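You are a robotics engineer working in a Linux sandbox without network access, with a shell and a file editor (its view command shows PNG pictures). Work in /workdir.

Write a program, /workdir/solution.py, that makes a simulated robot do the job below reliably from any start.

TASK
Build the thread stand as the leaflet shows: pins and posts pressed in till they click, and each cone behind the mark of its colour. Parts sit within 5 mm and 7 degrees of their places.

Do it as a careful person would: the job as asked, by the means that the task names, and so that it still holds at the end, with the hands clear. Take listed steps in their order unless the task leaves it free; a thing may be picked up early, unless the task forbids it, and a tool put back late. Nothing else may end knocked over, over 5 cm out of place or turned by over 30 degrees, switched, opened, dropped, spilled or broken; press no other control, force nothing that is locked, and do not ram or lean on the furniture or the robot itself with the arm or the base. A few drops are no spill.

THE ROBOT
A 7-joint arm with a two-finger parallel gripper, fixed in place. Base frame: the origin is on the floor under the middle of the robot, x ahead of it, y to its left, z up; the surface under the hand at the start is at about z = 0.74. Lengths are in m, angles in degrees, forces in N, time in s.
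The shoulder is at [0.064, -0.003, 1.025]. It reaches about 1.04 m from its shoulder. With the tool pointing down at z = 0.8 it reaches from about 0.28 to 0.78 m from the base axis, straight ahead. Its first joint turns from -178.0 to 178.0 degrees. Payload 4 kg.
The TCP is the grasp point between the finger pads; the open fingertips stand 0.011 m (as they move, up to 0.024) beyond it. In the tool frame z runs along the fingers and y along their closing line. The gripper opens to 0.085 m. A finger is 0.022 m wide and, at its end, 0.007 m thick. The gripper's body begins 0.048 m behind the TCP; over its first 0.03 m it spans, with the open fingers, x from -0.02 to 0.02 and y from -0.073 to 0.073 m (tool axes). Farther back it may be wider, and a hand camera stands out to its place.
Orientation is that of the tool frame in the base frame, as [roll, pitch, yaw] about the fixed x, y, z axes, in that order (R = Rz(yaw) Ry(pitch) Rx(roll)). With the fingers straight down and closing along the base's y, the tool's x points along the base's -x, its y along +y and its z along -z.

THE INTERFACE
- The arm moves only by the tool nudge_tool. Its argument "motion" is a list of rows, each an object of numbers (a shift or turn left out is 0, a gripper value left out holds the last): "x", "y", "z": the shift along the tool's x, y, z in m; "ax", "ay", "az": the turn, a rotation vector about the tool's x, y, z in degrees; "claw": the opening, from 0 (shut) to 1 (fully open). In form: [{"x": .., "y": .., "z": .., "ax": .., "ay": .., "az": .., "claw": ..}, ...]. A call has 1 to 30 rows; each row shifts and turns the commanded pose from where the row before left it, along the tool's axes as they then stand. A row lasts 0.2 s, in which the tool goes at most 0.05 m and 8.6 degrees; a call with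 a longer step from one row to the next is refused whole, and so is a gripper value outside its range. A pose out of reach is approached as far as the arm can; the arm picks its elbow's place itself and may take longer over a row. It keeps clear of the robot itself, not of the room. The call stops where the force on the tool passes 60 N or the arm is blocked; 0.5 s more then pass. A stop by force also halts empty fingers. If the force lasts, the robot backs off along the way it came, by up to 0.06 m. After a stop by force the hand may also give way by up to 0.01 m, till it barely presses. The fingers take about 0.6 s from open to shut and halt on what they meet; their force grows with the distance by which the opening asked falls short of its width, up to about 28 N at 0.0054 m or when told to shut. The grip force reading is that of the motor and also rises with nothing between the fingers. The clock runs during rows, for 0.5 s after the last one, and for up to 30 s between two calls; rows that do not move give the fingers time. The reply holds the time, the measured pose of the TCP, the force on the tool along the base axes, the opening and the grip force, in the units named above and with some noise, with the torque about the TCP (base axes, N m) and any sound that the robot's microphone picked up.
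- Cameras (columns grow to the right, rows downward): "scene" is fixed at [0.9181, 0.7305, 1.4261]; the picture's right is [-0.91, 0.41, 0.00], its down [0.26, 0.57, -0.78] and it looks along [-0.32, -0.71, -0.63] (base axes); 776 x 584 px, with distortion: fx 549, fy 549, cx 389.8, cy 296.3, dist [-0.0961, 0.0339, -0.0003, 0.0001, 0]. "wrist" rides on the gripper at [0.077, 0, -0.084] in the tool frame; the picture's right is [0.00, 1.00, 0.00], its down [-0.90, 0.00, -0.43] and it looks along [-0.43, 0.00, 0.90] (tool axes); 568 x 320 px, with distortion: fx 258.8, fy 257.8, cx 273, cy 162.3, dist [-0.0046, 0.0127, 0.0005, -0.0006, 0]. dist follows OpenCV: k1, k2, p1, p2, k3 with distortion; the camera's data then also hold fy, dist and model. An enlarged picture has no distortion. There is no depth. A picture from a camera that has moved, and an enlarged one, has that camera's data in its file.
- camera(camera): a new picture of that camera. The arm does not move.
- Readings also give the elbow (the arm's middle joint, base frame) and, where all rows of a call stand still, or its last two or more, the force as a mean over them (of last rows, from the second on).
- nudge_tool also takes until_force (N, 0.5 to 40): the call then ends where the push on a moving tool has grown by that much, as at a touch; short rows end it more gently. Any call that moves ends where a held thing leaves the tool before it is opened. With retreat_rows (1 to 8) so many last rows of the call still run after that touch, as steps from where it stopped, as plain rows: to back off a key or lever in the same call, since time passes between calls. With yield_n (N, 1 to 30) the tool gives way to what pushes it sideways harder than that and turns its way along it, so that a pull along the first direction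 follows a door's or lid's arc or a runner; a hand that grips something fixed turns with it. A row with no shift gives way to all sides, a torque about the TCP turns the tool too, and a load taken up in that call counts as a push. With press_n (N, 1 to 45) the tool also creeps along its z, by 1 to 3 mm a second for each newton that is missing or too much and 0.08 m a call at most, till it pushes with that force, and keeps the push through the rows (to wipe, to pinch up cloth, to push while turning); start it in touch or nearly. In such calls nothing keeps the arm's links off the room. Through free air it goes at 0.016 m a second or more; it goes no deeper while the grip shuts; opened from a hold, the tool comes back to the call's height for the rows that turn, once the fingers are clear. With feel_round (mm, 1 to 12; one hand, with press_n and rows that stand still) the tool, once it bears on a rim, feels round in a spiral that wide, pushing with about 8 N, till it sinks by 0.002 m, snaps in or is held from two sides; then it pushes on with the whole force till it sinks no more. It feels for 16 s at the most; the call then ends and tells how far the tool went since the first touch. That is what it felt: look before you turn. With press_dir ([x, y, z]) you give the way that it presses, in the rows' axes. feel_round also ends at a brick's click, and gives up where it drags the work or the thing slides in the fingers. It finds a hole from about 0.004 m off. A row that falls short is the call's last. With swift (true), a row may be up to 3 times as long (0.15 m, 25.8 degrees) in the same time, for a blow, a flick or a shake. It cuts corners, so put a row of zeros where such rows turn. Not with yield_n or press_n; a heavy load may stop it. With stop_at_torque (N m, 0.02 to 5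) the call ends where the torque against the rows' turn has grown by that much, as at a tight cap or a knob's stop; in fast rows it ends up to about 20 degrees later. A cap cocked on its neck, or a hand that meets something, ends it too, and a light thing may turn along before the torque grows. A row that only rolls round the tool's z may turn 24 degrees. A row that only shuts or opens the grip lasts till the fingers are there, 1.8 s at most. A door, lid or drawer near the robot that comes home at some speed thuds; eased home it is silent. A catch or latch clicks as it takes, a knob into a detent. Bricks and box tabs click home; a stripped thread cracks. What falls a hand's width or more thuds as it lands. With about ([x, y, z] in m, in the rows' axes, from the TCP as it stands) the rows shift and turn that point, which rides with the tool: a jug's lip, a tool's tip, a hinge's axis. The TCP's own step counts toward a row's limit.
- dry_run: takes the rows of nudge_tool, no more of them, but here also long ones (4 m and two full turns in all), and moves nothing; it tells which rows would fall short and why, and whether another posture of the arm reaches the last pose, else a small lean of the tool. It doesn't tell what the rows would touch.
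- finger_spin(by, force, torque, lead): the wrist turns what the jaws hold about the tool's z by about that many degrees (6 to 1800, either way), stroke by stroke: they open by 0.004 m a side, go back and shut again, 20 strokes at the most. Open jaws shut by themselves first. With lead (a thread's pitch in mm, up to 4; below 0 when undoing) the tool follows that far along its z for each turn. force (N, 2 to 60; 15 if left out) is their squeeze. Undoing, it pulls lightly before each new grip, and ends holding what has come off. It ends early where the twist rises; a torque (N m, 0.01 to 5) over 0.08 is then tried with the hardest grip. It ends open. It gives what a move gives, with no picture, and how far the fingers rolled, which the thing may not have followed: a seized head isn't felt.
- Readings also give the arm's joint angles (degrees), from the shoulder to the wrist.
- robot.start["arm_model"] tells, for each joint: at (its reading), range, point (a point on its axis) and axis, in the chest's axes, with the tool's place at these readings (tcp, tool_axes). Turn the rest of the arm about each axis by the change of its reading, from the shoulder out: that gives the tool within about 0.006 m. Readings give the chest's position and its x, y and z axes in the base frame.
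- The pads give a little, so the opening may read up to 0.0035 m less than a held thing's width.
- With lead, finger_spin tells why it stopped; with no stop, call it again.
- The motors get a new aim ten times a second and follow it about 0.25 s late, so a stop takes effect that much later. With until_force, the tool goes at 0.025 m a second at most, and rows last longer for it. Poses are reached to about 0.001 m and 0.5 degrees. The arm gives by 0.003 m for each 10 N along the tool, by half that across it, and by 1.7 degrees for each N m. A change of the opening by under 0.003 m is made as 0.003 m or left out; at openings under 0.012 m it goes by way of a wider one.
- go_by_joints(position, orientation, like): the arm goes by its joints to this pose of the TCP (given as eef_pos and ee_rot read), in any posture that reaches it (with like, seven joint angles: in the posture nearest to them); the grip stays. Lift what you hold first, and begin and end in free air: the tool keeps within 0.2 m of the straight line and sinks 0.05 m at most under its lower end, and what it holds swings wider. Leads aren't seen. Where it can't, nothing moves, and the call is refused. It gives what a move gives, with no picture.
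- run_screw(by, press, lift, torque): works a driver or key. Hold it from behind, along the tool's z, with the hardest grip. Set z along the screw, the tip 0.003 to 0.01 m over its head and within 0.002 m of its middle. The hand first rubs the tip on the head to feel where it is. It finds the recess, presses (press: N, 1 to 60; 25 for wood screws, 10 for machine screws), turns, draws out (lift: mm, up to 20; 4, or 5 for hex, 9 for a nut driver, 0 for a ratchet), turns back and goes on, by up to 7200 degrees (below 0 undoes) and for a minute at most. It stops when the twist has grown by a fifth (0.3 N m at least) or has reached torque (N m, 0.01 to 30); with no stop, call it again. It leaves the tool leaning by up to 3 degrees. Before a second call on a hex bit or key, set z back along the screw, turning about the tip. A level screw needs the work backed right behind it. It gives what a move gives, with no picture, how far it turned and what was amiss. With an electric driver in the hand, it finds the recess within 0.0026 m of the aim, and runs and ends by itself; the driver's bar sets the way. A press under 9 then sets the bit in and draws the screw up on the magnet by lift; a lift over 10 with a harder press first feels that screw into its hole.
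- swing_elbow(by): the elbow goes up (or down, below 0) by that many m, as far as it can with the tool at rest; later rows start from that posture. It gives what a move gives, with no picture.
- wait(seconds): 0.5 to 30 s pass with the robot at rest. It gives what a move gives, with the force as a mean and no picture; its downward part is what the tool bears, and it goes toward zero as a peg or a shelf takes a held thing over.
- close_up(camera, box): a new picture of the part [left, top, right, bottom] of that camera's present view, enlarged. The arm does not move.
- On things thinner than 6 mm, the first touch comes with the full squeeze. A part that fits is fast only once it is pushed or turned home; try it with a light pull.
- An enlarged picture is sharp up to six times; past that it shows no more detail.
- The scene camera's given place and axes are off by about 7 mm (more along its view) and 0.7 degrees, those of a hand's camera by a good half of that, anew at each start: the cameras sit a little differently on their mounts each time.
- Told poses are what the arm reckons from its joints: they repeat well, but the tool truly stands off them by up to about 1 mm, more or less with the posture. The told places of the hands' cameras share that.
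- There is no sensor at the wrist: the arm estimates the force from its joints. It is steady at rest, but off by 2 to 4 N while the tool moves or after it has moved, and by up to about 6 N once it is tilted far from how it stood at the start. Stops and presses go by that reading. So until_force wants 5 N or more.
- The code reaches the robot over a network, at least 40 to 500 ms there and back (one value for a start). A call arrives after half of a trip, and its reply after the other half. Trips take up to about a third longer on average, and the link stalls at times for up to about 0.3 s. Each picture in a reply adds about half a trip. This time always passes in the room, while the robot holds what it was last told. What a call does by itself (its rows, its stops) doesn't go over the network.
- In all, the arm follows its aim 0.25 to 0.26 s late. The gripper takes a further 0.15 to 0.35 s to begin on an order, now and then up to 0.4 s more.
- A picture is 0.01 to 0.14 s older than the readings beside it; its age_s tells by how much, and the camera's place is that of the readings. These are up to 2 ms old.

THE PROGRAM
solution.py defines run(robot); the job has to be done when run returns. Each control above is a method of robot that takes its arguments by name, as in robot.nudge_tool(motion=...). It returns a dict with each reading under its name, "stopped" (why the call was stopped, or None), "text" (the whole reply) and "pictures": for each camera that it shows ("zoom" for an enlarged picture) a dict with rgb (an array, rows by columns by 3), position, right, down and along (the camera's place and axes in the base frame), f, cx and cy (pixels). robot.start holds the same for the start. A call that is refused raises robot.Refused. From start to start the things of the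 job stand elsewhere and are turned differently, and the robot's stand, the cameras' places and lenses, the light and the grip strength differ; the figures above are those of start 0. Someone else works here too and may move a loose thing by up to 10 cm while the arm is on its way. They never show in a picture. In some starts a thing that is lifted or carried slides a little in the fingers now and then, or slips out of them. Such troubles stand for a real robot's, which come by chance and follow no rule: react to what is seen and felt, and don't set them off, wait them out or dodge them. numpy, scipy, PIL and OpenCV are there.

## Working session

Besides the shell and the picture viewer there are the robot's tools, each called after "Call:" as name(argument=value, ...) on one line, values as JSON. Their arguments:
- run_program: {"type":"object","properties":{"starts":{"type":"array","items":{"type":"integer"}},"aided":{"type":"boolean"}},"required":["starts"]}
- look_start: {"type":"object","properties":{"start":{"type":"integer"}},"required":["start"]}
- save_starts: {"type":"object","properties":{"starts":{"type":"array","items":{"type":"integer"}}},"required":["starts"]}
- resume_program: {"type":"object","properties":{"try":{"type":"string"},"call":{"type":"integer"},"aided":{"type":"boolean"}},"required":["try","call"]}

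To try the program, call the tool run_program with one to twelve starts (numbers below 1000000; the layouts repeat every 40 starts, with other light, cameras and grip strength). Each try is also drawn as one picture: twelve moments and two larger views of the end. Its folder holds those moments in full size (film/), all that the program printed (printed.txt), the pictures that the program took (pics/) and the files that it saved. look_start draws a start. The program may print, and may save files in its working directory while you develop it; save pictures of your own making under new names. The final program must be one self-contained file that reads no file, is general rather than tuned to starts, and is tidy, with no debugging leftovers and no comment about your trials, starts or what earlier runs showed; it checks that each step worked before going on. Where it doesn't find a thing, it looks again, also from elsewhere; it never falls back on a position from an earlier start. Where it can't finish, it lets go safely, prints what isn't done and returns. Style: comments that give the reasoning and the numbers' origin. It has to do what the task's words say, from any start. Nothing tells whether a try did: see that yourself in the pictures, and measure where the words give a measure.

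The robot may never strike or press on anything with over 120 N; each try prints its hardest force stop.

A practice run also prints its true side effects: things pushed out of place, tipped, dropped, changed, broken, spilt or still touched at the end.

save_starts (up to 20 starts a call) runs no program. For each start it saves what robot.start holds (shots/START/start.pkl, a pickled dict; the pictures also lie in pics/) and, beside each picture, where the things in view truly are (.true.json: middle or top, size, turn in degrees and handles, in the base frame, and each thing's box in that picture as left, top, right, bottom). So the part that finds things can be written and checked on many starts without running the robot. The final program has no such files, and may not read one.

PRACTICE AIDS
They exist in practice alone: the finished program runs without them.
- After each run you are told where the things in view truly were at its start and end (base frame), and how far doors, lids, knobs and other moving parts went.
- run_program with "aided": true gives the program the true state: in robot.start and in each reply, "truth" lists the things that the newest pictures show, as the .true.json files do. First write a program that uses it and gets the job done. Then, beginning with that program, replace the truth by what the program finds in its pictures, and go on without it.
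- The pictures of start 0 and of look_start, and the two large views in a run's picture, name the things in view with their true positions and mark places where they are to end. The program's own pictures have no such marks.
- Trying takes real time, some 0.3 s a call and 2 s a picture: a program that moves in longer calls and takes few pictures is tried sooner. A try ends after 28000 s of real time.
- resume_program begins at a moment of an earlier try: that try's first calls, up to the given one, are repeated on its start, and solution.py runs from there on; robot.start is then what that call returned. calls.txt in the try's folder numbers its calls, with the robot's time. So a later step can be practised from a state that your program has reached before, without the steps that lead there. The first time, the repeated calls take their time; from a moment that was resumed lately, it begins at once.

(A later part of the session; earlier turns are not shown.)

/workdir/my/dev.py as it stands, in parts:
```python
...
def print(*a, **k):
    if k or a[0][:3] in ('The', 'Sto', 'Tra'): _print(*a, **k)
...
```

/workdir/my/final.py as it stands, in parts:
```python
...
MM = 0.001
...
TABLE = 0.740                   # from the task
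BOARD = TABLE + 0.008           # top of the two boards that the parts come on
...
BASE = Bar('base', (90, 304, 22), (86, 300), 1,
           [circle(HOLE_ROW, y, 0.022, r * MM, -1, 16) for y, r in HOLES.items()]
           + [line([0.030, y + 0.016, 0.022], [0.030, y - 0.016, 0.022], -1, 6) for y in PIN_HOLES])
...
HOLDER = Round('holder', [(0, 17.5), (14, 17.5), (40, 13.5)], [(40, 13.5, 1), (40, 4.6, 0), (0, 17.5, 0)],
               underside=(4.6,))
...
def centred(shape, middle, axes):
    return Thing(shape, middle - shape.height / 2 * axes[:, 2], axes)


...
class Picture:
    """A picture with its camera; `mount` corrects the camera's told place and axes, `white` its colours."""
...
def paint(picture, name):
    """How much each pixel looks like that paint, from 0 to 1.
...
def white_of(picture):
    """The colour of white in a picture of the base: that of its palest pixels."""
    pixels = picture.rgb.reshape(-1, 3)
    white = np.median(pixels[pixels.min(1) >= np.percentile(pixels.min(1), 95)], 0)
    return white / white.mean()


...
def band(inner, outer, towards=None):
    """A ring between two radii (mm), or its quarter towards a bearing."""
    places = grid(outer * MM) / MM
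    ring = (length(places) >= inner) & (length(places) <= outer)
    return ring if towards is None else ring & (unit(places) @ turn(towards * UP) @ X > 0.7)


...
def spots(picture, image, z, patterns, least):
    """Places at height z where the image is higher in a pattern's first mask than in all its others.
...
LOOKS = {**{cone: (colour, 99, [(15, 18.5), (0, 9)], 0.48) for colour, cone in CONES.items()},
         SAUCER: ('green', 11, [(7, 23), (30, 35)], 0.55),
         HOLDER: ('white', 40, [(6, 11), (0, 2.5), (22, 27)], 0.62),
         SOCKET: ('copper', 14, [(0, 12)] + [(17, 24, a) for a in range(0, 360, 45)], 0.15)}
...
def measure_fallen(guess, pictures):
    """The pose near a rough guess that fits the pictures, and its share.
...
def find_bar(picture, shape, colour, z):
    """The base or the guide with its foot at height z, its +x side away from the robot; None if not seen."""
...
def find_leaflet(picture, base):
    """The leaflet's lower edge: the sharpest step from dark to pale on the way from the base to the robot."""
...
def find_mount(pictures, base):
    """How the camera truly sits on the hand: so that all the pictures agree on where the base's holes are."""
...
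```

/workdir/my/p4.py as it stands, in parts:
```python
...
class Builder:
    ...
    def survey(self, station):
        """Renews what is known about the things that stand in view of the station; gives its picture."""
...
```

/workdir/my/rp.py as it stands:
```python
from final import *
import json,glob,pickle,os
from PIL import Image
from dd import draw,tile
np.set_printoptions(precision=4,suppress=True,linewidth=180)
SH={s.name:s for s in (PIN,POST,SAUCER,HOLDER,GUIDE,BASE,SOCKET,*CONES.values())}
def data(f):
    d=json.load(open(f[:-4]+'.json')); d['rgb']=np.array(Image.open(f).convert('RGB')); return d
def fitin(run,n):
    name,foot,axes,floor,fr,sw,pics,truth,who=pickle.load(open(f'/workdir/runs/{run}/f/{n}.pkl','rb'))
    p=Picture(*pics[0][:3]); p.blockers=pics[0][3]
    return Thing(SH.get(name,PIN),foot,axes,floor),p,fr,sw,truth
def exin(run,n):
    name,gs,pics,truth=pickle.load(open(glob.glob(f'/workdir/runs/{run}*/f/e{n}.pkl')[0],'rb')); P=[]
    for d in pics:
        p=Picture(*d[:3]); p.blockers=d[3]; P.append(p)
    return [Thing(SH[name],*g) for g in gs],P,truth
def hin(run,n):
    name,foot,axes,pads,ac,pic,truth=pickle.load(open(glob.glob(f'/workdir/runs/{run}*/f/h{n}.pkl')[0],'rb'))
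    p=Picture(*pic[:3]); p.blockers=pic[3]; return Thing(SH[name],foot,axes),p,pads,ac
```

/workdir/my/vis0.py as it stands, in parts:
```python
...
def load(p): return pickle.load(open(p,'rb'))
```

```bash
cd /workdir/my; cat p2.py
```

```text
# ---------------------------------------------------------------- spotting things by colour

CELL = 0.0015                   # of the plan views: about a pixel of a survey picture


def ramp(value, none, full):
    return np.clip((value - none) / (full - none), 0, 1)


def paint(picture, name):
    """How much each pixel looks like that paint, from 0 to 1.

    The ramps lie between the paints' log ratios of red and of blue to green (with the base taken as
    white), and their log brightness against the picture's median, which is the table's.
    """
    red, blue = picture.log[..., 0] - picture.log[..., 1], picture.log[..., 2] - picture.log[..., 1]
    light = picture.log.mean(2) - np.median(picture.log.mean(2))
    tests = {'white': [ramp(light, 0.15, 0.35), ramp(blue, -0.16, -0.08), ramp(np.abs(red), 0.2, 0.12)],
             'red': [ramp(red, 0.5, 0.7)],
             'yellow': [ramp(blue, -0.42, -0.58), ramp(red, 0.45, 0.35), ramp(light, -0.8, -0.5)],
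             'blue': [ramp(blue, 0.2, 0.35)],
             'green': [ramp(red, -0.1, -0.18), ramp(blue, -0.1, -0.18)],
             # The guide's gloss trades colour for brightness.
             'teal': [ramp(light / 2 - red, 0.16, 0.24), ramp(red, -0.02, -0.06), ramp(np.abs(blue), 0.18, 0.1)],
             'wood': [ramp(blue, -0.08, -0.14), ramp(blue, -0.7, -0.6), ramp(red, 0.0, 0.04), ramp(red, 0.55, 0.45)]}
    if name == 'copper':            # the sockets: only a little redder than the wood around them
        wood = cv2.erode(paint(picture, 'wood'), np.ones((3, 3)))
        around = cv2.GaussianBlur(red * wood, (0, 0), 12) / (cv2.GaussianBlur(wood, (0, 0), 12) + 1e-3)
        return wood * np.clip((red - around) / 0.15, -1, 1)
    if name == 'thin':              # bare rods and holes: unlike both sides 9 pixels (10 mm) off, which are alike
        log, scores = cv2.GaussianBlur(picture.log, (0, 0), 0.8), []
        for step in ((0, 9), (6, 6), (9, 0), (6, -6)):
            one, other = np.roll(log, step, (0, 1)), np.roll(log, np.negative(step), (0, 1))
            scores.append(np.minimum(length(log - one), length(log - other)) - length(one - other))
        return ramp(np.max(scores, 0), 0.02, 0.35).astype(np.float32)
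    return np.min(tests[name], 0).astype(np.float32)


def white_of(picture):
    """The colour of white in a picture of the base: that of its palest pixels."""
    pixels = picture.rgb.reshape(-1, 3)
    white = np.median(pixels[pixels.min(1) >= np.percentile(pixels.min(1), 95)], 0)
    return white / white.mean()


def grid(half):
    steps = np.arange(-round(half / CELL), round(half / CELL) + 1) * CELL
    return np.stack(np.meshgrid(steps, steps, [0.0], indexing='ij'), -1)[:, :, 0]


def band(inner, outer, towards=None):
    """A ring between two radii (mm), or its quarter towards a bearing."""
    places = grid(outer * MM) / MM
    ring = (length(places) >= inner) & (length(places) <= outer)
    return ring if towards is None else ring & (unit(places) @ turn(towards * UP) @ X > 0.7)


def strip(width, span, axes, rim=0):
    """A rectangle along the axes' y, or, with `rim`, a frame that wide and 4 mm outside it."""
    beyond = (np.abs(grid((span / 2 + width / 2 + rim + 4) * MM) @ axes)[..., :2] / MM - [width / 2, span / 2]).max(-1)
    return (beyond > 4) & (beyond <= 4 + rim) if rim else beyond <= 0


def spots(picture, image, z, patterns, least):
    """Places at height z where the image is higher in a pattern's first mask than in all its others.

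    Gives (place, index of the pattern), the clearest first.
    """
    middle = picture.eye + picture.axes[:, 2] * (z - picture.eye[2]) / picture.axes[2, 2]
    places = middle + grid(0.39)
    plan = sample(image, picture.pixel(places)) * picture.shows(places, 0).astype(np.float32)
    scores = []
    for masks in patterns:
        means = [cv2.filter2D(plan, -1, (m / m.sum()).astype(np.float32), borderType=cv2.BORDER_CONSTANT)
                 for m in masks]
        scores.append(means[0] - np.max(means[1:], 0))
    which, score = np.argmax(scores, 0), np.max(scores, 0) * picture.shows(places, 8)
    found = []
    while score.max() > least and len(found) < 8:
        best = np.unravel_index(score.argmax(), score.shape)
        found.append((places[best], which[best]))
        score[length(places - places[best]) < max(0.025, 0.4 * CELL * len(patterns[0][0]))] = 0
    return found


def on_level(thing, sigma):
    """The freedoms of a thing that stands on a level top."""
    turning = [thing.swing(UP, 1.5, thing.middle)] if isinstance(thing.shape, Bar) or thing.lying else []
    return [thing.shift(X, sigma), thing.shift(Y, sigma)] + turning


# For each round part: its paint, the height (mm) that is looked at, the band of radii that shows the
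# paint there, the bands that don't, and the least difference between them.
LOOKS = {**{cone: (colour, 99, [(15, 18.5), (0, 9)], 0.48) for colour, cone in CONES.items()},
         SAUCER: ('green', 11, [(7, 23), (30, 35)], 0.55),
         HOLDER: ('white', 40, [(6, 11), (0, 2.5), (22, 27)], 0.62),
         SOCKET: ('copper', 14, [(0, 12)] + [(17, 24, a) for a in range(0, 360, 45)], 0.15)}


def covered(picture, things):
    """The pixels that these things fill, with a margin of 4 pixels."""
    mask = np.zeros(picture.rgb.shape[:2], np.uint8)
    for thing in things:
        uv = picture.pixel(thing.balls()[:, :3])
        hull = cv2.convexHull(np.clip(uv, -5000, 5000).astype(np.int32))
        cv2.fillConvexPoly(mask, hull, 1)
        cv2.polylines(mask, [hull], True, 1, 8)
    return mask > 0


def find_standing(picture, shape, others):
    """The round things of this shape that stand in the picture, apart from the known `others`."""
    colour, height, bands, least = LOOKS[shape]
    image = paint(picture, colour) * ~covered(picture, others)
    found = spots(picture, image, BOARD + height * MM, [[band(*b) for b in bands]], least)
    return [Thing(shape, place - height * MM * UP) for place, _ in found]


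# How each part shows from above when it has fallen: a paint, the width and length (mm) of the patch that
# has it, and the angles between its axis and the vertical that go with that look.
FALLEN = {PIN: [('thin', 6, 120, [90])],
          POST: [('thin', 7, 220, [90])],
          SAUCER: [('green', 36, 36, [0]), ('thin', 6, 6, [180])],
          HOLDER: [('white', 26, 32, [90, 0, 180]), ('thin', 6, 6, [0, 180])],
          GUIDE: [('teal', 18, 280, [0])],
          **{cone: [(colour, 40, 84, [90, 0])] for colour, cone in CONES.items()}}


def changes(picture, before):
    """How much each pixel has changed since an earlier picture from the same place, from 0 to 1."""
    now, then = (cv2.GaussianBlur(p.log, (0, 0), 0.8) for p in (picture, before))
    now = now - np.median(now - then, (0, 1))
    near = np.ones((5, 5))          # the arm comes back to about two pixels
    excess = np.maximum(now - cv2.dilate(then, near), cv2.erode(then, near) - now).max(2)
    return cv2.dilate(ramp(excess, 0.04, 0.12), np.ones((5, 5)))


def find_fallen(picture, before, shape, others):
    """New patches that may be a fallen part of this shape; for each, the ways in which it may lie there."""
    new = changes(picture, before) * ~covered(picture, others)
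    for colour, width, span, leans in FALLEN[shape]:
        headings = [turn(a * UP) for a in range(-90, 90, 1 + 300 // span)]     # 3 mm apart at the ends
        patterns = [[strip(width, span, axes), strip(width, span, axes, rim=5)] for axes in headings]
        ways = range(0, 360, 45 if shape is HOLDER else 180)
        z = BOARD + min(WIDTHS[shape], shape.height) / 2 - 0.004
        for place, which in spots(picture, paint(picture, colour) * new, z, patterns, 0.25)[:3]:
            yield [centred(shape, place, headings[which] @ turn(way * UP) @ turn(lean * X))
                   for lean in leans for way in (ways if lean == 90 else [0])]


def in_sight(part, pictures):
    """Less than 1 for a part that is mostly hidden, since a few edges fit almost anywhere."""
    return min(np.mean([np.mean(~picture.hidden(part.edges(picture.eye)[0])) for picture in pictures]) / 0.6, 1)


def measure_fallen(guess, pictures):
    """The pose near a rough guess that fits the pictures, and its share.

    The first picture, from above, gives the place and the heading; the others then give height and slope.
    """
    sight = unit(guess.middle - pictures[0].eye)
    across = unit(np.cross(sight, guess.axes[:, 2 if guess.lying else 1]))
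    along = np.cross(sight, across)
    half = length(guess.balls()[:, :3] - guess.middle).max()
    spin = np.degrees(0.004 / half)
    part, _ = fit(guess, pictures[:1], [guess.shift(across, 0.0045), guess.swing(sight, spin, guess.middle),
                                        guess.shift(along, 0.004)], swept=2 if half > 0.1 else 3)
    along = part.axes[:, 2] if part.lying else along
    part, _ = fit(part, pictures[:1], [part.shift(along, 0.1 * half), part.shift(across, 0.001)], swept=1)
    for wide in (1, 0, 0.3):        # heights and slopes are searched, then the place, then the first again
        slopes = [part.swing(axis, max(8 * wide, 1), part.middle) for axis in (across, along)]
        shifts = [part.shift(across, 0.0015), part.shift(along, 0.002)]
        part, share = fit(part, pictures, [part.shift(sight, max(0.012 * wide, 0.003)),
                                           *(slopes + shifts if wide else shifts + slopes),
                                           part.swing(sight, spin, part.middle)], swept=3)
    sunk = len(pictures) > 1 and part.lowest < TABLE - 0.005        # then it is some other thing's shadow
    return part, 0 if sunk else share * in_sight(part, pictures)


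def beside(rod, picture):
    """The pixels along both sides of a lying rod, 12 mm from its axis."""
    across = unit(np.cross(rod.axes[:, 2], UP))
    return picture.pixel(rod.point(rod.shape.spine) + np.outer((0.012, -0.012), across)[:, None])


def laid_down(rod, picture, things):
    """The rod as it comes to rest on what is under it: the table, a board, or the things."""
    spine, along = rod.point(rod.shape.spine), unit(rod.axes[:, 2] * [1, 1, 0])
    ground = np.where(sample(paint(picture, 'wood'), beside(rod, picture)).mean(0) > 0.4, BOARD, TABLE)
    for z in np.arange(BOARD, DECK + 0.001, 0.001):
        ground[np.min([t.distance(spine * [1, 1, 0] + (z - 0.0001) * UP) for t in things], 0) < 0] = z
    # Of the slopes at which it clears all that, it takes the one that has its middle lowest.
    slopes = np.linspace(-0.4, 0.4, 161)
    heights = (ground + WIDTHS[rod.shape] / 2 - np.outer(slopes, (spine - rod.middle) @ along)).max(1)
    best = np.argmin(heights + 0.001 * np.abs(slopes))
    axis, across = unit(along + slopes[best] * UP), np.cross(UP, along)
    return centred(rod.shape, np.r_[rod.middle[:2], heights[best]], np.c_[across, np.cross(axis, across), axis])


def measure_lying_rod(rod, picture, things):
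    """As `measure_fallen`, from above alone: from the side, a rod's shadow is too easily taken for it."""
    span = rod.shape.height
    for wide in (1, 0.4):
        rod = laid_down(rod, picture, things)
        across, along = rod.axes[:, 0], rod.axes[:, 2]
        rod, _ = fit(rod, [picture], [rod.shift(across, 0.0045 * wide), rod.swing(UP, 0.5 * wide / span, rod.middle)])
        rod, share = fit(rod, [picture], [rod.shift(along, 0.15 * wide * span), rod.shift(across, 0.0005),
                                          rod.swing(UP, 0.2, rod.middle)], swept=1)
    step = np.subtract(*sample(picture.log, beside(rod, picture)))
    border = np.median(length(step - step.mean(1, keepdims=True))) > 0.2        # between two paints, so no rod
    return laid_down(rod, picture, things), 0 if border else share * in_sight(rod, [picture])


def turned_to_tip(post, picture):
    """The lying post, slid onto the black shank in the picture and with its top where a tip stands out of that."""
    places = np.stack(np.meshgrid(np.arange(-6, 7), 0, np.arange(-45, 278), indexing='ij'), -1)[:, 0] * MM
    light = sample(picture.log, picture.pixel(post.point(places))).mean(2)      # across it by along it, in mm
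    start = 15 + np.argmin(np.convolve(light[3:-3, 15:-15].mean(0), np.ones(215), 'valid'))
    before, after = light[:, start - 14:start - 3], light[:, start + 218:start + 229]
    if after.std(0).mean() > before.std(0).mean():
        return Thing(POST, post.point(places[6, start]), post.axes)
    return Thing(POST, post.point(places[6, start + 215]), post.flipped.axes)


def end_on(rod, eye):
    """Whether the rod is seen from within 25 degrees of its axis."""
    return abs(unit(rod.foot - eye) @ rod.axes[:, 2]) > 0.9


def measure_in_hand(part, picture, pads, across):
    """A held part as the picture shows it, and its share; `across` is the closing line of the pads at `pads`.

    It may have slid out of the fingers a little, or a knock may have turned it between them. Dark parts
    show poorly in the hand, so either must fit clearly better than that it has stayed.
    """
    ahead = np.cross(across, UP)

    def near(guess):
        return fit(guess, [picture], [guess.shift(way, 0.0007) for way in (UP, ahead, across)] + [
            guess.swing(across, 0.5, pads), guess.swing(ahead, 0.1, pads),
            guess.swing(UP, 0.5 if part.shape is GUIDE else 0.01)], swept=3)

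    best, low = near(part), part.moved(part.shift(UP, -0.01))
    if part.shape in RODS and not end_on(part, picture.eye):     # its flanks then look the same after either
        return best
    for guess, wide in ((low, [low.shift(UP, 0.006), low.shift(ahead, 0.002), low.shift(across, 0.0006)]),
                        (part, [part.shift(UP, 0.007), part.swing(across, 5, pads), part.shift(across, 0.0006)])):
        rough, _ = fit(guess, [picture], wide + [guess.shift(ahead, 0.001), guess.swing(across, 1, pads)], swept=3)
        other = near(rough)
        best = other if other[1] > best[1] + 0.07 else best
    return best


def find_bar(picture, shape, colour, z):
    """The base or the guide with its foot at height z, its +x side away from the robot; None if not seen."""
    width, span, _ = shape.size / MM
    headings = [turn(a * UP) for a in range(-90, 90, 3)]
    patterns = [[strip(width - 4, span, axes), strip(width, span, axes, rim=8)] for axes in headings]
    for place, which in spots(picture, paint(picture, colour), z + shape.height, patterns, 0.4)[:1]:
        thing = Thing(shape, place - shape.height * UP, headings[which])
        thing, share = fit(thing, [picture], on_level(thing, 0.004), swept=3)
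        if share > 0.4 and picture.shows(thing.point(shape.spine)).all():
            return thing
    return None


def find_leaflet(picture, base):
    """The leaflet's lower edge: the sharpest step from dark to pale on the way from the base to the robot."""
    xs = np.arange(base.foot[0] - 0.07, 0.3, -0.002)
    places = np.stack(np.meshgrid(xs, np.linspace(-0.05, 0.05, 21), [TABLE], indexing='ij'), -1)[:, :, 0]
    light = np.median(sample(picture.log, picture.pixel(places)).mean(2), 1)
    steps = [light[i:i + 8].mean() - light[max(i - 25, 0):i].max() for i in range(1, len(xs) - 8)]
    return Thing(Easel(), [xs[1 + np.argmax(steps)] + 0.004, 0, TABLE])


def read_marks(picture, base):
    """Which pin hole has which colour in front of it; empty if three marks aren't on the base's +x side."""
    places = base.point([[[0.036, y + along, BASE.height] for along in np.linspace(-0.01, 0.01, 9)] for y in PIN_HOLES])
    shares = {colour: sample(paint(picture, colour), picture.pixel(places)).mean(1) for colour in CONES}
    marks = {PIN_HOLES[share.argmax()]: colour for colour, share in shares.items() if share.max() > 0.4}
    return marks if len(marks) == len(CONES) else {}


def is_black(picture, place):
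    """Whether the place is a third as bright as most of the picture, or less."""
    return sample(picture.log, picture.pixel(place)[None, None]).mean() < np.median(picture.log) - 1


def find_hole(picture, base, y):
    """The middle of the mouth of one of the base's holes; None if it isn't seen."""
    radius = HOLES[y]
    mouth = Thing(Round('hole', [(0, radius), (0.01, radius)], [(0.01, radius, -1)]),
                  base.point([HOLE_ROW, y, BASE.height]))
    sight = mouth.foot - picture.eye
    # Blur and glare change the hole's apparent size, so it may slide along the line of sight in the fit.
    seen, share = fit(mouth, [picture], on_level(mouth, 0.001) + [mouth.shift(sight, 0.1)])
    ray = seen.foot - picture.eye
    return picture.eye + ray * sight[2] / ray[2] if share > 0.65 else None


def find_mount(pictures, base):
    """How the camera truly sits on the hand: so that all the pictures agree on where the base's holes are."""
    sightings = []
    for picture in pictures:
        seen, _ = fit(base, [picture], on_level(base, 0.004) + [base.shift(UP, 0.005)], swept=4)
        mouths = {y: find_hole(picture, seen, y) for y in HOLES}
        sightings += [(picture, y, picture.pixel(mouth)) for y, mouth in mouths.items() if mouth is not None]
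    if len(sightings) < 3 * len(pictures):
        return None

    def misses(unknowns):
        mount, (x, y, spin) = unknowns[:6], unknowns[6:]
        moved = base.moved(np.array([x, y, 0, 0, 0, spin]))
        for picture in pictures:
            picture.remount(mount)
        pixels = [p.pixel(moved.point([HOLE_ROW, y, BASE.height])) - uv for p, y, uv in sightings]
        # The task gives the mount to about 4 mm, more along the view, and 0.4 degrees; holes show to 0.2 pixels.
        return np.r_[np.ravel(pixels) / 0.2, mount[:3] / [0.004, 0.004, 0.007], mount[3:] / np.radians(0.4)]

    result = least_squares(misses, np.zeros(9), x_scale=MM, loss='soft_l1', f_scale=2)
    return result.x[:6] if np.median(np.abs(result.fun)) < 2 else None
```

```bash
cd /workdir; ls runs | tail -15; ls runs/045_start247 | head; awk 'NR%12==1' runs/045_start247/calls.txt | cut -c1-150 | head -80
```

```text
044_start19
044_start226
044_start38
045_start236
045_start237
045_start238
045_start239
045_start240
045_start241
045_start242
045_start243
045_start244
045_start245
045_start246
045_start247
calls.txt
film
film.png
pics
printed.txt
solution.py
1 0.1 s camera
13 22.8 s close_up
25 46.2 s nudge_tool
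37 58.3 s nudge_tool
49 80.7 s nudge_tool
61 89.9 s close_up
73 106.6 s nudge_tool
85 114.9 s close_up
97 130.6 s close_up
109 144.0 s close_up
121 160.0 s nudge_tool
133 174.4 s nudge_tool
145 194.6 s nudge_tool
157 209.1 s nudge_tool
169 224.0 s nudge_tool
181 243.2 s nudge_tool
193 256.7 s nudge_tool
205 272.0 s nudge_tool
217 289.8 s nudge_tool
229 311.0 s close_up
241 328.3 s nudge_tool
253 348.9 s nudge_tool
265 366.0 s nudge_tool
277 391.1 s nudge_tool
289 413.9 s nudge_tool
301 446.0 s nudge_tool
313 481.8 s nudge_tool
325 511.2 s nudge_tool
337 544.9 s nudge_tool
349 564.7 s nudge_tool
361 589.1 s nudge_tool
373 610.4 s nudge_tool
385 636.9 s nudge_tool
397 663.5 s nudge_tool
409 681.8 s nudge_tool
421 701.0 s close_up
433 733.5 s close_up
445 764.2 s close_up
457 785.5 s close_up
469 827.6 s close_up
481 861.9 s close_up
493 883.0 s close_up
505 908.9 s close_up
517 936.9 s nudge_tool
529 953.2 s nudge_tool
541 976.0 s close_up
553 1010.2 s close_up
565 1038.6 s close_up
577 1075.2 s close_up
589 1104.7 s close_up
601 1131.3 s close_up
613 1165.8 s close_up
625 1192.1 s close_up
637 1220.6 s nudge_tool
649 1239.2 s nudge_tool
661 1257.8 s nudge_tool
673 1275.8 s nudge_tool
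685 1296.9 s nudge_tool
697 1315.1 s nudge_tool
709 1337.0 s nudge_tool
721 1356.8 s nudge_tool
733 1378.2 s close_up
745 1398.3 s nudge_tool
757 1414.2 s nudge_tool
769 1433.8 s nudge_tool
781 1447.0 s nudge_tool
793 1466.7 s nudge_tool
805 1487.4 s nudge_tool
```

View /workdir/runs/045_start247/film.png

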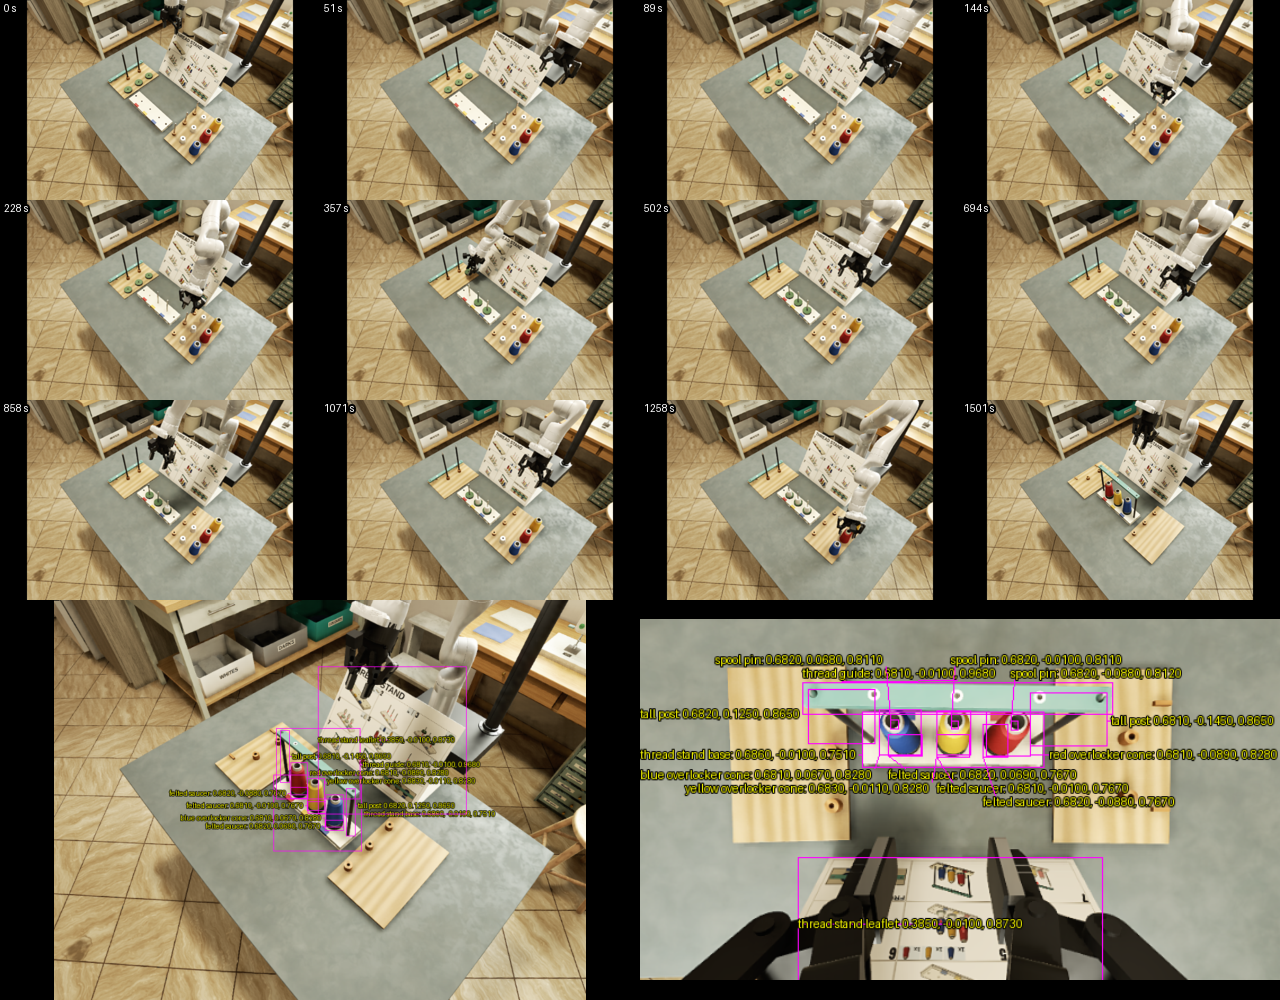

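```bash
cd /workdir; cat runs/045_start247/printed.txt; ls runs/045_start247/pics | grep png | wc -l; ls runs/045_start247/pics | head -8; sed -n 395,640p runs/045_start247/calls.txt | awk '{printf "%s:%s:%s ", $1,$2,substr($4,1,3)}'; cat my/d24.py
```

```text
The thread stand is built.
322
000_scene.json
000_scene.png
000_wrist.json
000_wrist.png
001_wrist.json
001_wrist.png
006_zoom.json
006_zoom.png
395:659.8:nud 396:661.6:nud 397:663.5:nud 398:664.6:nud 399:667.2:nud 400:667.3:cam 401:667.7:clo 402:668.1:clo 403:670.0:nud 404:671.2:nud 405:672.5:nud 406:673.6:nud 407:674.7:nud 408:680.7:nud 409:681.8:nud 410:683.0:nud 411:685.5:nud 412:686.6:nud 413:686.8:clo 414:690.0:nud 415:690.2:clo 416:693.7:nud 417:693.9:clo 418:697.0:nud 419:697.2:clo 420:700.8:nud 421:701.0:clo 422:705.5:nud 423:705.6:clo 424:708.9:nud 425:709.1:clo 426:712.7:nud 427:712.9:clo 428:717.1:nud 429:717.2:clo 430:725.0:nud 431:725.2:clo 432:733.3:nud 433:733.5:clo 434:741.6:nud 435:741.8:clo 436:745.4:nud 437:745.6:clo 438:751.5:nud 439:751.6:clo 440:754.0:nud 441:754.2:clo 442:758.4:nud 443:758.6:clo 444:764.1:nud 445:764.2:clo 446:766.7:nud 447:766.9:clo 448:769.8:nud 449:769.9:clo 450:773.7:nud 451:773.9:clo 452:778.0:nud 453:778.2:clo 454:781.5:nud 455:781.7:clo 456:785.3:nud 457:785.5:clo 458:792.3:nud 459:792.5:clo 460:799.3:nud 461:799.5:clo 462:805.7:nud 463:805.9:clo 464:814.4:nud 465:814.5:clo 466:819.2:nud 467:819.4:clo 468:827.5:nud 469:827.6:clo 470:831.2:nud 471:831.4:clo 472:836.7:nud 473:836.9:clo 474:844.6:nud 475:844.8:clo 476:851.3:nud 477:851.5:clo 478:857.8:nud 479:858.0:clo 480:861.7:nud 481:861.9:clo 482:864.3:nud 483:864.5:clo 484:867.4:nud 485:867.6:clo 486:871.2:nud 487:871.4:clo 488:875.7:nud 489:875.9:clo 490:879.0:nud 491:879.2:clo 492:882.8:nud 493:883.0:clo 494:887.8:nud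 495:888.0:clo 496:894.1:nud 497:894.3:clo 498:897.5:nud 499:897.7:clo 500:900.6:nud 501:900.8:clo 502:904.3:nud 503:904.5:clo 504:908.8:nud 505:908.9:clo 506:912.0:nud 507:912.2:clo 508:915.8:nud 509:916.0:clo 510:922.8:nud 511:923.0:clo 512:930.2:nud 513:931.2:nud 514:931.4:clo 515:932.8:nud 516:933.0:clo 517:936.9:nud 518:939.0:nud 519:940.9:nud 520:942.8:nud 521:945.7:nud 522:945.9:cam 523:946.2:clo 524:946.5:clo 525:948.5:nud 526:950.0:nud 527:951.0:nud 528:952.1:nud 529:953.2:nud 530:959.1:nud 531:960.2:nud 532:961.6:nud 533:964.1:nud 534:965.3:nud 535:965.5:clo 536:968.6:nud 537:968.7:clo 538:972.6:nud 539:972.8:clo 540:975.8:nud 541:976.0:clo 542:979.6:nud 543:979.8:clo 544:984.4:nud 545:984.6:clo 546:993.1:nud 547:993.3:clo 548:996.9:nud 549:997.1:clo 550:1001.8:nud 551:1002.0:clo 552:1010.0:nud 553:1010.2:clo 554:1014.0:nud 555:1014.2:clo 556:1019.2:nud 557:1019.3:clo 558:1029.3:nud 559:1029.6:clo 560:1031.9:nud 561:1032.1:clo 562:1035.3:nud 563:1035.5:clo 564:1038.5:nud 565:1038.6:clo 566:1043.2:nud 567:1043.4:clo 568:1051.0:nud 569:1051.2:clo 570:1054.8:nud 571:1055.0:clo 572:1062.8:nud 573:1063.0:clo 574:1071.2:nud 575:1071.4:clo 576:1075.0:nud 577:1075.2:clo 578:1079.7:nud 579:1079.8:clo 580:1087.6:nud 581:1087.8:clo 582:1091.3:nud 583:1091.5:clo 584:1098.3:nud 585:1098.6:clo 586:1101.4:nud 587:1101.5:clo 588:1104.5:nud 589:1104.7:clo 590:1109.1:nud 591:1109.3:clo 592:1112.4:nud 593:1112.5:clo 594:1115.7:nud 595:1115.9:clo 596:1119.6:nud 597:1119.8:clo 598:1124.0:nud 599:1124.2:clo 600:1131.1:nud 601:1131.3:clo 602:1139.2:nud 603:1139.4:clo 604:1143.0:nud 605:1143.2:clo 606:1149.2:nud 607:1149.4:clo 608:1156.5:nud 609:1156.7:clo 610:1160.5:nud 611:1160.6:clo 612:1165.6:nud 613:1165.8:clo 614:1168.3:nud 615:1168.5:clo 616:1171.7:nud 617:1171.8:clo 618:1175.4:nud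 619:1175.6:clo 620:1178.9:nud 621:1183.2:go_ 622:1185.4:nud 623:1185.7:clo 624:1191.9:nud 625:1192.1:clo 626:1199.4:nud 627:1200.7:nud 628:1201.0:clo 629:1208.3:nud 630:1209.4:nud 631:1209.6:clo 632:1210.9:nud 633:1211.1:clo 634:1214.8:nud 635:1216.6:nud 636:1218.5:nud 637:1220.6:nud 638:1224.1:nud 639:1225.2:nud 640:1225.4:cam from rp import *
R='/workdir/runs/040_start231/pics/'
# camera frame -> tool pose from the start reading
st=json.load(open(R+'000_wrist.json'))
F=sorted(glob.glob(R+'*.png')); n=lambda f:int(os.path.basename(f)[:3])
P={n(f):f for f in F if 'scene' not in f}
ks=sorted(P)[:9]; print(ks)
white=white_of(Picture(data(P[6]))); pics=[Picture(data(P[k]),white=white) for k in (ks[3],*ks[5:9])]
base=find_bar(pics[0],BASE,'white',TABLE); mount=find_mount(pics,base); print(mount)
p=Picture(data(P[430]),mount,white)
post=Thing(POST,[0.6835-0.019,-0.146,DECK+0.035]); pads=post.point(0.202*UP)
post,q=fit(post,[p],[post.shift(X,.002),post.shift(Y,.002),post.swing(Y,.5,pads),post.shift(UP,.0005)]); print(post.foot,q)
rel=lambda t,p:(p.axes.T@(t.foot-p.eye),p.axes.T@t.axes); r=rel(post,p); rp_=p.axes.T@(pads-p.eye); I=[]
for k in [k for k in sorted(P) if 438<=k<=472]:
    p=Picture(data(P[k]),mount,white); g=Thing(POST,p.eye+p.axes@r[0],p.axes@r[1])
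    s,q=measure_in_hand(g,p,p.eye+p.axes@rp_,p.axes[:,0]); print(k,((s.foot-g.foot)*1e3).round(1),round(q,2))
    if q>.45: r=rel(s,p)
    im=np.clip(p.rgb*1.6,0,255).astype(np.uint8)[:,:,::-1]; sc=im.shape[1]/568; x0=int(250*sc); z=4/sc
    c=cv2.resize(im[:int(60*sc),x0:int(320*sc)],(280,240),interpolation=cv2.INTER_CUBIC)
    for u in p.outline(s)[1]: cv2.circle(c,(int((u[0]-x0+.5)*z),int((u[1]+.5)*z)),1,(255,0,255),-1)
    I.append(c)
cv2.imwrite('b.png',np.hstack(I))
```

```bash
cd /workdir/my; cat rp.py; cat > d25.py <<'E'
from rp import *
import sys
R='/workdir/runs/045_start247/pics/'
F=sorted(glob.glob(R+'*.png')); n=lambda f:int(os.path.basename(f)[:3])
P={n(f):f for f in F if 'scene' not in f}
for k in sorted(P):
    d=json.load(open(P[k][:-3]+'json'))
    if k<75 or 270<k<420: print(k,np.round(d['position'],3),round(d['f']))
E
python d25.py | awk '{printf "%s | ", $0}'
```

```text
from final import *
import json,glob,pickle,os
from PIL import Image
from dd import draw,tile
np.set_printoptions(precision=4,suppress=True,linewidth=180)
SH={s.name:s for s in (PIN,POST,SAUCER,HOLDER,GUIDE,BASE,SOCKET,*CONES.values())}
def data(f):
    d=json.load(open(f[:-4]+'.json')); d['rgb']=np.array(Image.open(f).convert('RGB')); return d
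def fitin(run,n):
    name,foot,axes,floor,fr,sw,pics,truth,who=pickle.load(open(f'/workdir/runs/{run}/f/{n}.pkl','rb'))
    p=Picture(*pics[0][:3]); p.blockers=pics[0][3]
    return Thing(SH.get(name,PIN),foot,axes,floor),p,fr,sw,truth
def exin(run,n):
    name,gs,pics,truth=pickle.load(open(glob.glob(f'/workdir/runs/{run}*/f/e{n}.pkl')[0],'rb')); P=[]
    for d in pics:
        p=Picture(*d[:3]); p.blockers=d[3]; P.append(p)
    return [Thing(SH[name],*g) for g in gs],P,truth
def hin(run,n):
    name,foot,axes,pads,ac,pic,truth=pickle.load(open(glob.glob(f'/workdir/runs/{run}*/f/h{n}.pkl')[0],'rb'))
    p=Picture(*pic[:3]); p.blockers=pic[3]; return Thing(SH[name],foot,axes),p,pads,ac
0 [ 0.345 -0.184  1.154] 259 | 1 [ 0.345 -0.183  1.154] 259 | 6 [ 0.582 -0.001  1.25 ] 386 | 7 [ 0.583 -0.001  1.25 ] 386 | 8 [ 0.583 -0.001  1.25 ] 259 | 11 [ 0.731 -0.01   0.99 ] 399 | 13 [ 0.728 -0.011  1.078] 508 | 16 [ 0.718 -0.038  1.134] 384 | 19 [0.716 0.02  1.133] 384 | 22 [ 0.583 -0.28   1.25 ] 386 | 23 [ 0.583 -0.28   1.25 ] 1546 | 24 [ 0.583 -0.28   1.25 ] 1522 | 25 [ 0.583 -0.28   1.25 ] 1553 | 26 [ 0.583 -0.28   1.25 ] 1548 | 27 [ 0.583 -0.28   1.25 ] 1435 | 28 [ 0.583 -0.28   1.25 ] 1525 | 29 [ 0.583 -0.28   1.25 ] 1394 | 33 [0.583 0.28  1.249] 386 | 34 [0.583 0.28  1.249] 1545 | 35 [0.583 0.28  1.249] 1347 | 36 [0.583 0.28  1.249] 1551 | 37 [0.583 0.28  1.249] 1265 | 38 [0.583 0.28  1.249] 1522 | 39 [0.583 0.28  1.249] 1548 | 40 [0.583 0.28  1.249] 1264 | 42 [0.583 0.28  1.249] 1522 | 44 [ 0.733 -0.01   1.009] 259 | 57 [ 0.669 -0.011  1.009] 259 | 60 [ 0.582 -0.281  1.25 ] 386 | 62 [0.582 0.001 1.25 ] 386 | 65 [0.583 0.28  1.25 ] 386 | 67 [0.583 0.28  1.25 ] 386 | 68 [0.583 0.28  1.25 ] 1277 | 69 [0.583 0.28  1.25 ] 1520 | 70 [0.583 0.28  1.25 ] 1548 | 71 [0.583 0.28  1.25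 ] 1245 | 72 [0.583 0.28  1.25 ] 1522 | 74 [0.583 0.28  1.25 ] 1522 | 273 [ 0.659 -0.011  1.045] 259 | 274 [ 0.659 -0.011  1.045] 1551 | 275 [ 0.659 -0.011  1.044] 579 | 287 [ 0.705 -0.01   1.033] 1228 | 289 [ 0.585 -0.235  0.944] 762 | 291 [ 0.585 -0.235  0.945] 762 | 297 [ 0.66  -0.097  1.045] 259 | 298 [ 0.66  -0.097  1.045] 1522 | 299 [ 0.66  -0.097  1.045] 564 | 311 [ 0.705 -0.089  1.033] 1228 | 313 [ 0.583 -0.001  1.25 ] 386 | 315 [0.602 0.247 1.167] 1548 | 317 [0.603 0.418 1.166] 1545 | 319 [0.602 0.078 1.166] 1525 | 322 [0.65  0.251 1.17 ] 1548 | 324 [0.593 0.419 1.17 ] 1551 | 326 [0.593 0.08  1.169] 1522 | 328 [0.741 0.254 1.169] 1548 | 330 [0.63  0.425 1.17 ] 1493 | 332 [0.63  0.084 1.17 ] 1522 | 335 [0.704 0.026 1.17 ] 1394 | 337 [0.593 0.197 1.17 ] 1546 | 339 [ 0.594 -0.144  1.17 ] 1551 | 341 [ 0.701 -0.044  1.17 ] 1417 | 344 [ 0.654 -0.048  1.17 ] 1394 | 346 [0.593 0.122 1.17 ] 1520 | 348 [ 0.593 -0.218  1.17 ] 1522 | 350 [0.602 0.263 1.166] 1551 | 353 [0.602 0.432 1.166] 1545 | 355 [0.603 0.092 1.166] 1553 | 357 [ 0.746 -0.33   1.168] 1551 | 359 [ 0.746 -0.35   1.168] 1548 | 361 [ 0.584 -0.28   1.25 ] 386 | 363 [0.71  0.03  1.169] 1417 | 366 [0.6   0.199 1.169] 1440 | 368 [ 0.6   -0.141  1.169] 1417 | 370 [0.648 0.036 1.169] 1394 | 372 [0.593 0.206 1.17 ] 1545 | 374 [ 0.594 -0.135  1.169] 1522 | 377 [ 0.713 -0.054  1.17 ] 1394 | 379 [0.602 0.115 1.17 ] 1546 | 381 [ 0.603 -0.225  1.169] 1522 | 383 [ 0.715 -0.036  1.17 ] 1548 | 385 [ 0.64  -0.087  1.17 ] 1548 | 387 [ 0.639 -0.01   1.17 ] 1548 | 389 [0.582 0.28  1.25 ] 386 | 392 [0.6   0.248 1.166] 1522 | 394 [0.6   0.418 1.167] 1551 | 396 [0.601 0.078 1.168] 1550 | 398 [0.652 0.254 1.17 ] 1548 | 400 [0.591 0.421 1.17 ] 1545 | 402 [0.594 0.082 1.169] 1550 | 404 [0.742 0.256 1.17 ] 1548 | 406 [0.631 0.425 1.17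 ] 1493 | 409 [0.631 0.085 1.17 ] 1495 | 411 [ 0.681 -0.049  1.17 ] 1548 | 413 [0.637 0.143 1.17 ] 1553 | 415 [0.697 0.038 1.169] 1522 | 417 [0.662 0.18  1.249] 386 | 419 [0.652 0.251 1.17 ] 1548 | 
```

```bash
cd /workdir/my; cat dd.py; cat > off.py <<'E'
from rp import *
def load(run):
    R=f'/workdir/runs/{run}/pics/'
    F=sorted(glob.glob(R+'*.png')); n=lambda f:int(os.path.basename(f)[:3])
    P={n(f):f for f in F if 'scene' not in f}
    ks=sorted(P)[:9]
    white=white_of(Picture(data(P[ks[2]]))); pics=[Picture(data(P[k]),white=white) for k in (ks[3],*ks[5:9])]
    base=find_bar(pics[0],BASE,'white',TABLE); mount=find_mount(pics,base)
    return P,(lambda k:Picture(data(P[k]),mount,white)),base
E
cat > d25.py <<'E'
from off import *
P,pic,base=load('045_start247')
p=pic(33)
colour,height,bands,least=LOOKS[HOLDER]
im=paint(p,'white')
for l in (0.62,0.5,0.4,0.3): print(l,[s[0] for s in spots(p,im,BOARD+height*MM,[[band(*b) for b in bands]],l)])
I=[np.clip(p.rgb,0,255).astype(np.uint8),np.repeat((im*255).astype(np.uint8)[...,None],3,2)]
for ks in ((315,317,319),(322,324,326),(328,330,332)):
    ps=[pic(k) for k in ks]
    e=ps[0].eye; a=ps[0].axes[:,2]; m=e+a*(BOARD+0.02-e[2])/a[2]
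    g=centred(HOLDER,m,np.eye(3))
    s,q=measure_fallen(g,ps); print(s.foot,s.lean,q)
    if ks[0]==315: I+=[np.clip(x.rgb,0,255).astype(np.uint8) for x in ps[:2]]
cv2.imwrite('b.png',np.vstack([np.hstack(I[:2]),np.hstack(I[2:4])])[:,:,::-1])
E
python d25.py
```

```text
from p1 import *
import pickle,glob
np.set_printoptions(precision=4,suppress=True,linewidth=160)
def load(p): return pickle.load(open(p,'rb'))
def draw(pic,things,k=1):
    im=np.ascontiguousarray(np.clip(pic.rgb,0,255).astype(np.uint8)[:,:,::-1]); im=cv2.resize(im,None,fx=k,fy=k,interpolation=cv2.INTER_CUBIC)
    for t in things:
        _,uv,n,s=pic.outline(t)
        for a,b in zip((uv+.5)*k-.5,n):
            cv2.line(im,tuple((a*16).astype(int)),tuple(((a+3*b)*16).astype(int)),(255,0,255),1,cv2.LINE_AA,4)
    return im
def tile(ims,cols,out='a.png',w=None):
    h=max(i.shape[0] for i in ims);W=max(i.shape[1] for i in ims)
    ims=[np.pad(i,((0,h-i.shape[0]),(0,W-i.shape[1]),(0,0))) for i in ims]; ims+=[0*ims[0]]*(-len(ims)%cols)
    im=np.vstack([np.hstack(ims[i:i+cols]) for i in range(0,len(ims),cols)])
    if w: im=cv2.resize(im,(w,im.shape[0]*w//im.shape[1]),interpolation=cv2.INTER_AREA)
    cv2.imwrite(out,im)
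SH={'spool pin':PIN,'tall post':POST,'felted saucer':SAUCER,'cone holder':HOLDER,'thread guide':GUIDE,'thread stand base':BASE,**{c+' overlocker cone':s for c,s in CONES.items()}}
def things(truth): return [Thing(SH[t['name']],[*t['centre'][:2],t['foot_top_z'][0]],turn((t['yaw']-90)*UP)) for t in truth]
def flat(t,s=.002): return [t.shift(X,s),t.shift(Y,s)]+([t.swing(UP,1)] if isinstance(t.shape,Bar) else [])
0.62 [array([0.5697, 0.2488, 0.788 ]), array([0.6582, 0.2518, 0.788 ]), array([0.7467, 0.2548, 0.788 ])]
0.5 [array([0.5697, 0.2488, 0.788 ]), array([0.6582, 0.2518, 0.788 ]), array([0.7467, 0.2548, 0.788 ]), array([0.7677, 0.3418, 0.788 ])]
0.4 [array([0.5697, 0.2488, 0.788 ]), array([0.6582, 0.2518, 0.788 ]), array([0.7467, 0.2548, 0.788 ]), array([0.7677, 0.3418, 0.788 ]), array([0.6627, 0.3388, 0.788 ])]
0.3 [array([0.5697, 0.2488, 0.788 ]), array([0.6582, 0.2518, 0.788 ]), array([0.7467, 0.2548, 0.788 ]), array([0.7677, 0.3418, 0.788 ]), array([0.6627, 0.3388, 0.788 ]), array([0.7107, 0.5803, 0.788 ]), array([0.5592, 0.3343, 0.788 ]), array([ 0.7377, -0.0662,  0.788 ])]
[0.5694 0.2485 0.7484] 0.20513021706369275 0.610909090909091
[0.6589 0.252  0.7485] 0.5471429693958433 0.48854961832061067
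[0.7487 0.2556 0.7478] 1.4463027738986873 0.4444444444444444
```

View /workdir/my/b.png

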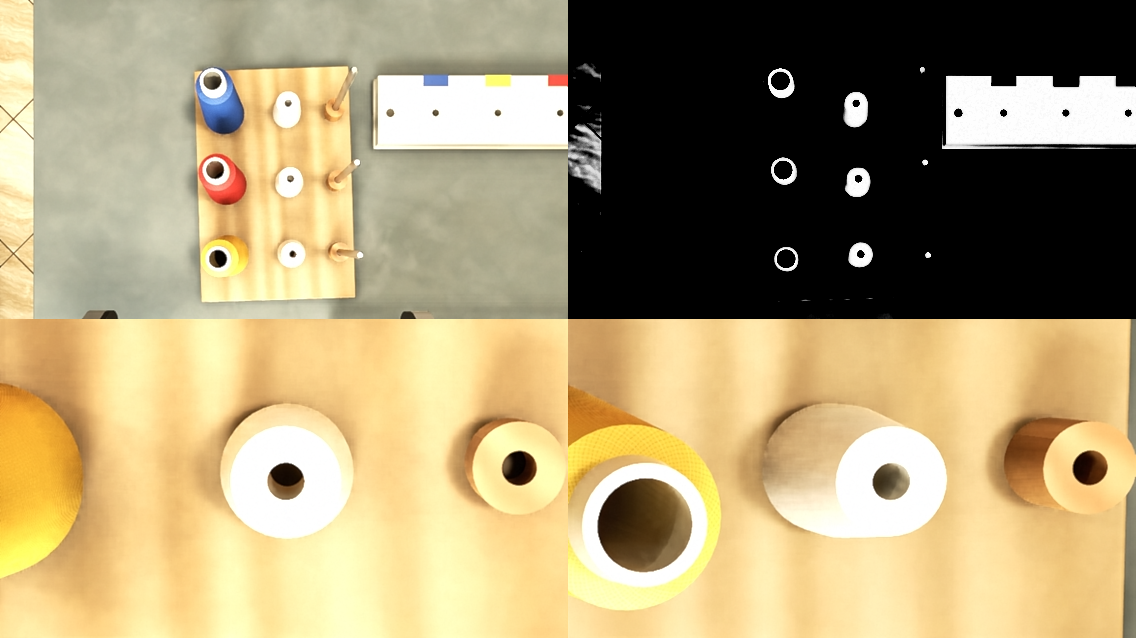

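```bash
cd /workdir/my; cat > d26.py <<'E'
from off import *
P,pic,base=load('045_start247')
b=Builder.__new__(Builder); b.loose=[]; b.built=[]; b.held=None; b.base=base; b.failed=[]
b.leaflet=find_leaflet(pic(8),base); print(b.leaflet.foot)
class A: pass
b.arm=A()
def go(k,ks):
    it=iter(ks); b.view_from=lambda s:pic(k); b.arm.close_up=lambda *a:pic(next(it))
    b.survey(None); print([(t.shape.name[:8],t.foot[:2].round(3).tolist()) for t in b.loose])
go(22,[23,24,25,26,27,28,29]); go(33,[34,35,36,37,38,39,40,42])
b.base.foot[0]=0.687
go(67,[68,69,70,71,72,74])
E
python d26.py; sed -n 60,90p ../runs/045_start247/calls.txt | awk '{printf "%s:%s:%s ", $1,$2,substr($4,1,3)}'; python - <<'E'
import glob,json,os,numpy as np
for f in sorted(glob.glob('/workdir/runs/045_start247/pics/*.json')):
    k=int(os.path.basename(f)[:3]); d=json.load(open(f))
    if 74<k<140: print(k,np.round(d['position'],3),round(d['f']),end=' | ')
E
```

```text
[0.4847 0.     0.74  ]
[('saucer', [0.569, -0.225]), ('saucer', [0.659, -0.224]), ('saucer', [0.749, -0.224]), ('socket', [0.59, -0.305]), ('post', [0.589, -0.305]), ('socket', [0.69, -0.305]), ('post', [0.69, -0.305])]
[('saucer', [0.569, -0.225]), ('saucer', [0.659, -0.224]), ('saucer', [0.749, -0.224]), ('socket', [0.59, -0.305]), ('post', [0.589, -0.305]), ('socket', [0.69, -0.305]), ('post', [0.69, -0.305]), ('red cone', [0.651, 0.33]), ('yellow c', [0.567, 0.33]), ('blue con', [0.739, 0.333]), ('holder', [0.57, 0.249]), ('holder', [0.658, 0.252]), ('holder', [0.747, 0.255]), ('socket', [0.661, 0.192]), ('pin', [0.661, 0.192]), ('socket', [0.75, 0.195]), ('pin', [0.75, 0.195])]
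60:89.6:clo 61:89.9:clo 62:90.4:clo 63:95.5:nud 64:95.7:clo 65:98.2:clo 66:98.6:clo 67:99.0:clo 68:99.4:clo 69:99.8:clo 70:100.2:clo 71:100.5:clo 72:100.9:clo 73:106.6:nud 74:106.8:clo 75:108.8:nud 76:109.0:clo 77:111.6:nud 78:111.8:clo 79:112.6:clo 80:113.0:clo 81:113.4:clo 82:113.7:clo 83:114.1:clo 84:114.4:clo 85:114.9:clo 86:115.2:clo 87:122.3:nud 88:122.5:clo 89:123.3:clo 90:123.7:clo 75 [0.583 0.28  1.25 ] 1545 | 76 [0.583 0.28  1.25 ] 1545 | 79 [ 0.582 -0.     1.25 ] 386 | 80 [0.582 0.    1.25 ] 1546 | 81 [0.582 0.    1.25 ] 1550 | 82 [0.582 0.    1.25 ] 1522 | 83 [0.582 0.    1.25 ] 1553 | 84 [0.582 0.    1.25 ] 1551 | 85 [0.582 0.    1.25 ] 1237 | 86 [0.582 0.    1.25 ] 1548 | 87 [0.582 0.    1.25 ] 1551 | 91 [ 0.595 -0.36   1.168] 520 | 93 [ 0.65  -0.358  1.169] 520 | 95 [ 0.582 -0.28   1.25 ] 386 | 96 [ 0.583 -0.28   1.25 ] 1549 | 98 [ 0.583 -0.28   1.25 ] 1546 | 99 [ 0.583 -0.28   1.25 ] 1546 | 100 [ 0.582 -0.28   1.25 ] 1551 | 101 [ 0.583 -0.28   1.25 ] 1546 | 102 [ 0.583 -0.28   1.25 ] 1265 | 103 [ 0.583 -0.28   1.25 ] 1548 | 104 [ 0.583 -0.28   1.25 ] 1548 | 107 [0.663 0.179 1.249] 386 | 108 [0.663 0.179 1.249] 1520 | 109 [0.663 0.179 1.249] 1525 | 110 [0.663 0.179 1.249] 1522 | 112 [ 0.662 -0.18   1.249] 386 | 114 [ 0.662 -0.181  1.249] 1545 | 115 [ 0.662 -0.181  1.249] 1545 | 116 [ 0.662 -0.181  1.249] 1546 | 117 [ 0.662 -0.181  1.249] 1545 | 118 [ 0.662 -0.181  1.249] 1522 | 121 [0.513 0.42  1.248] 386 | 122 [0.513 0.42  1.249] 1551 | 123 [0.513 0.42  1.249] 1549 | 124 [0.513 0.42  1.249] 1312 | 125 [0.513 0.42  1.248] 1545 | 126 [0.513 0.42  1.248] 1548 | 127 [0.513 0.42  1.248] 1392 | 128 [0.513 0.42  1.248] 1548 | 130 [0.622 0.2   1.01 ] 1041 | 133 [0.621 0.201 1.011] 1041 | Traceback (most recent call last):
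  File "/workdir/my/d26.py", line 12, in <module>
    go(67,[68,69,70,71,72,74])
    ~~^^^^^^^^^^^^^^^^^^^^^^^^
  File "/workdir/my/d26.py", line 9, in go
    b.survey(None); print([(t.shape.name[:8],t.foot[:2].round(3).tolist()) for t in b.loose])
    ~~~~~~~~^^^^^^
  File "/workdir/my/final.py", line 1147, in survey
    self.examine_socket(socket)
    ~~~~~~~~~~~~~~~~~~~^^^^^^^^
  File "/workdir/my/final.py", line 1152, in examine_socket
    picture = self.arm.close_up([socket.foot, socket.foot + PIN.height * UP], 0.025)
  File "/workdir/my/d26.py", line 8, in <lambda>
    it=iter(ks); b.view_from=lambda s:pic(k); b.arm.close_up=lambda *a:pic(next(it))
                                                                           ~~~~^^^^
StopIteration
```

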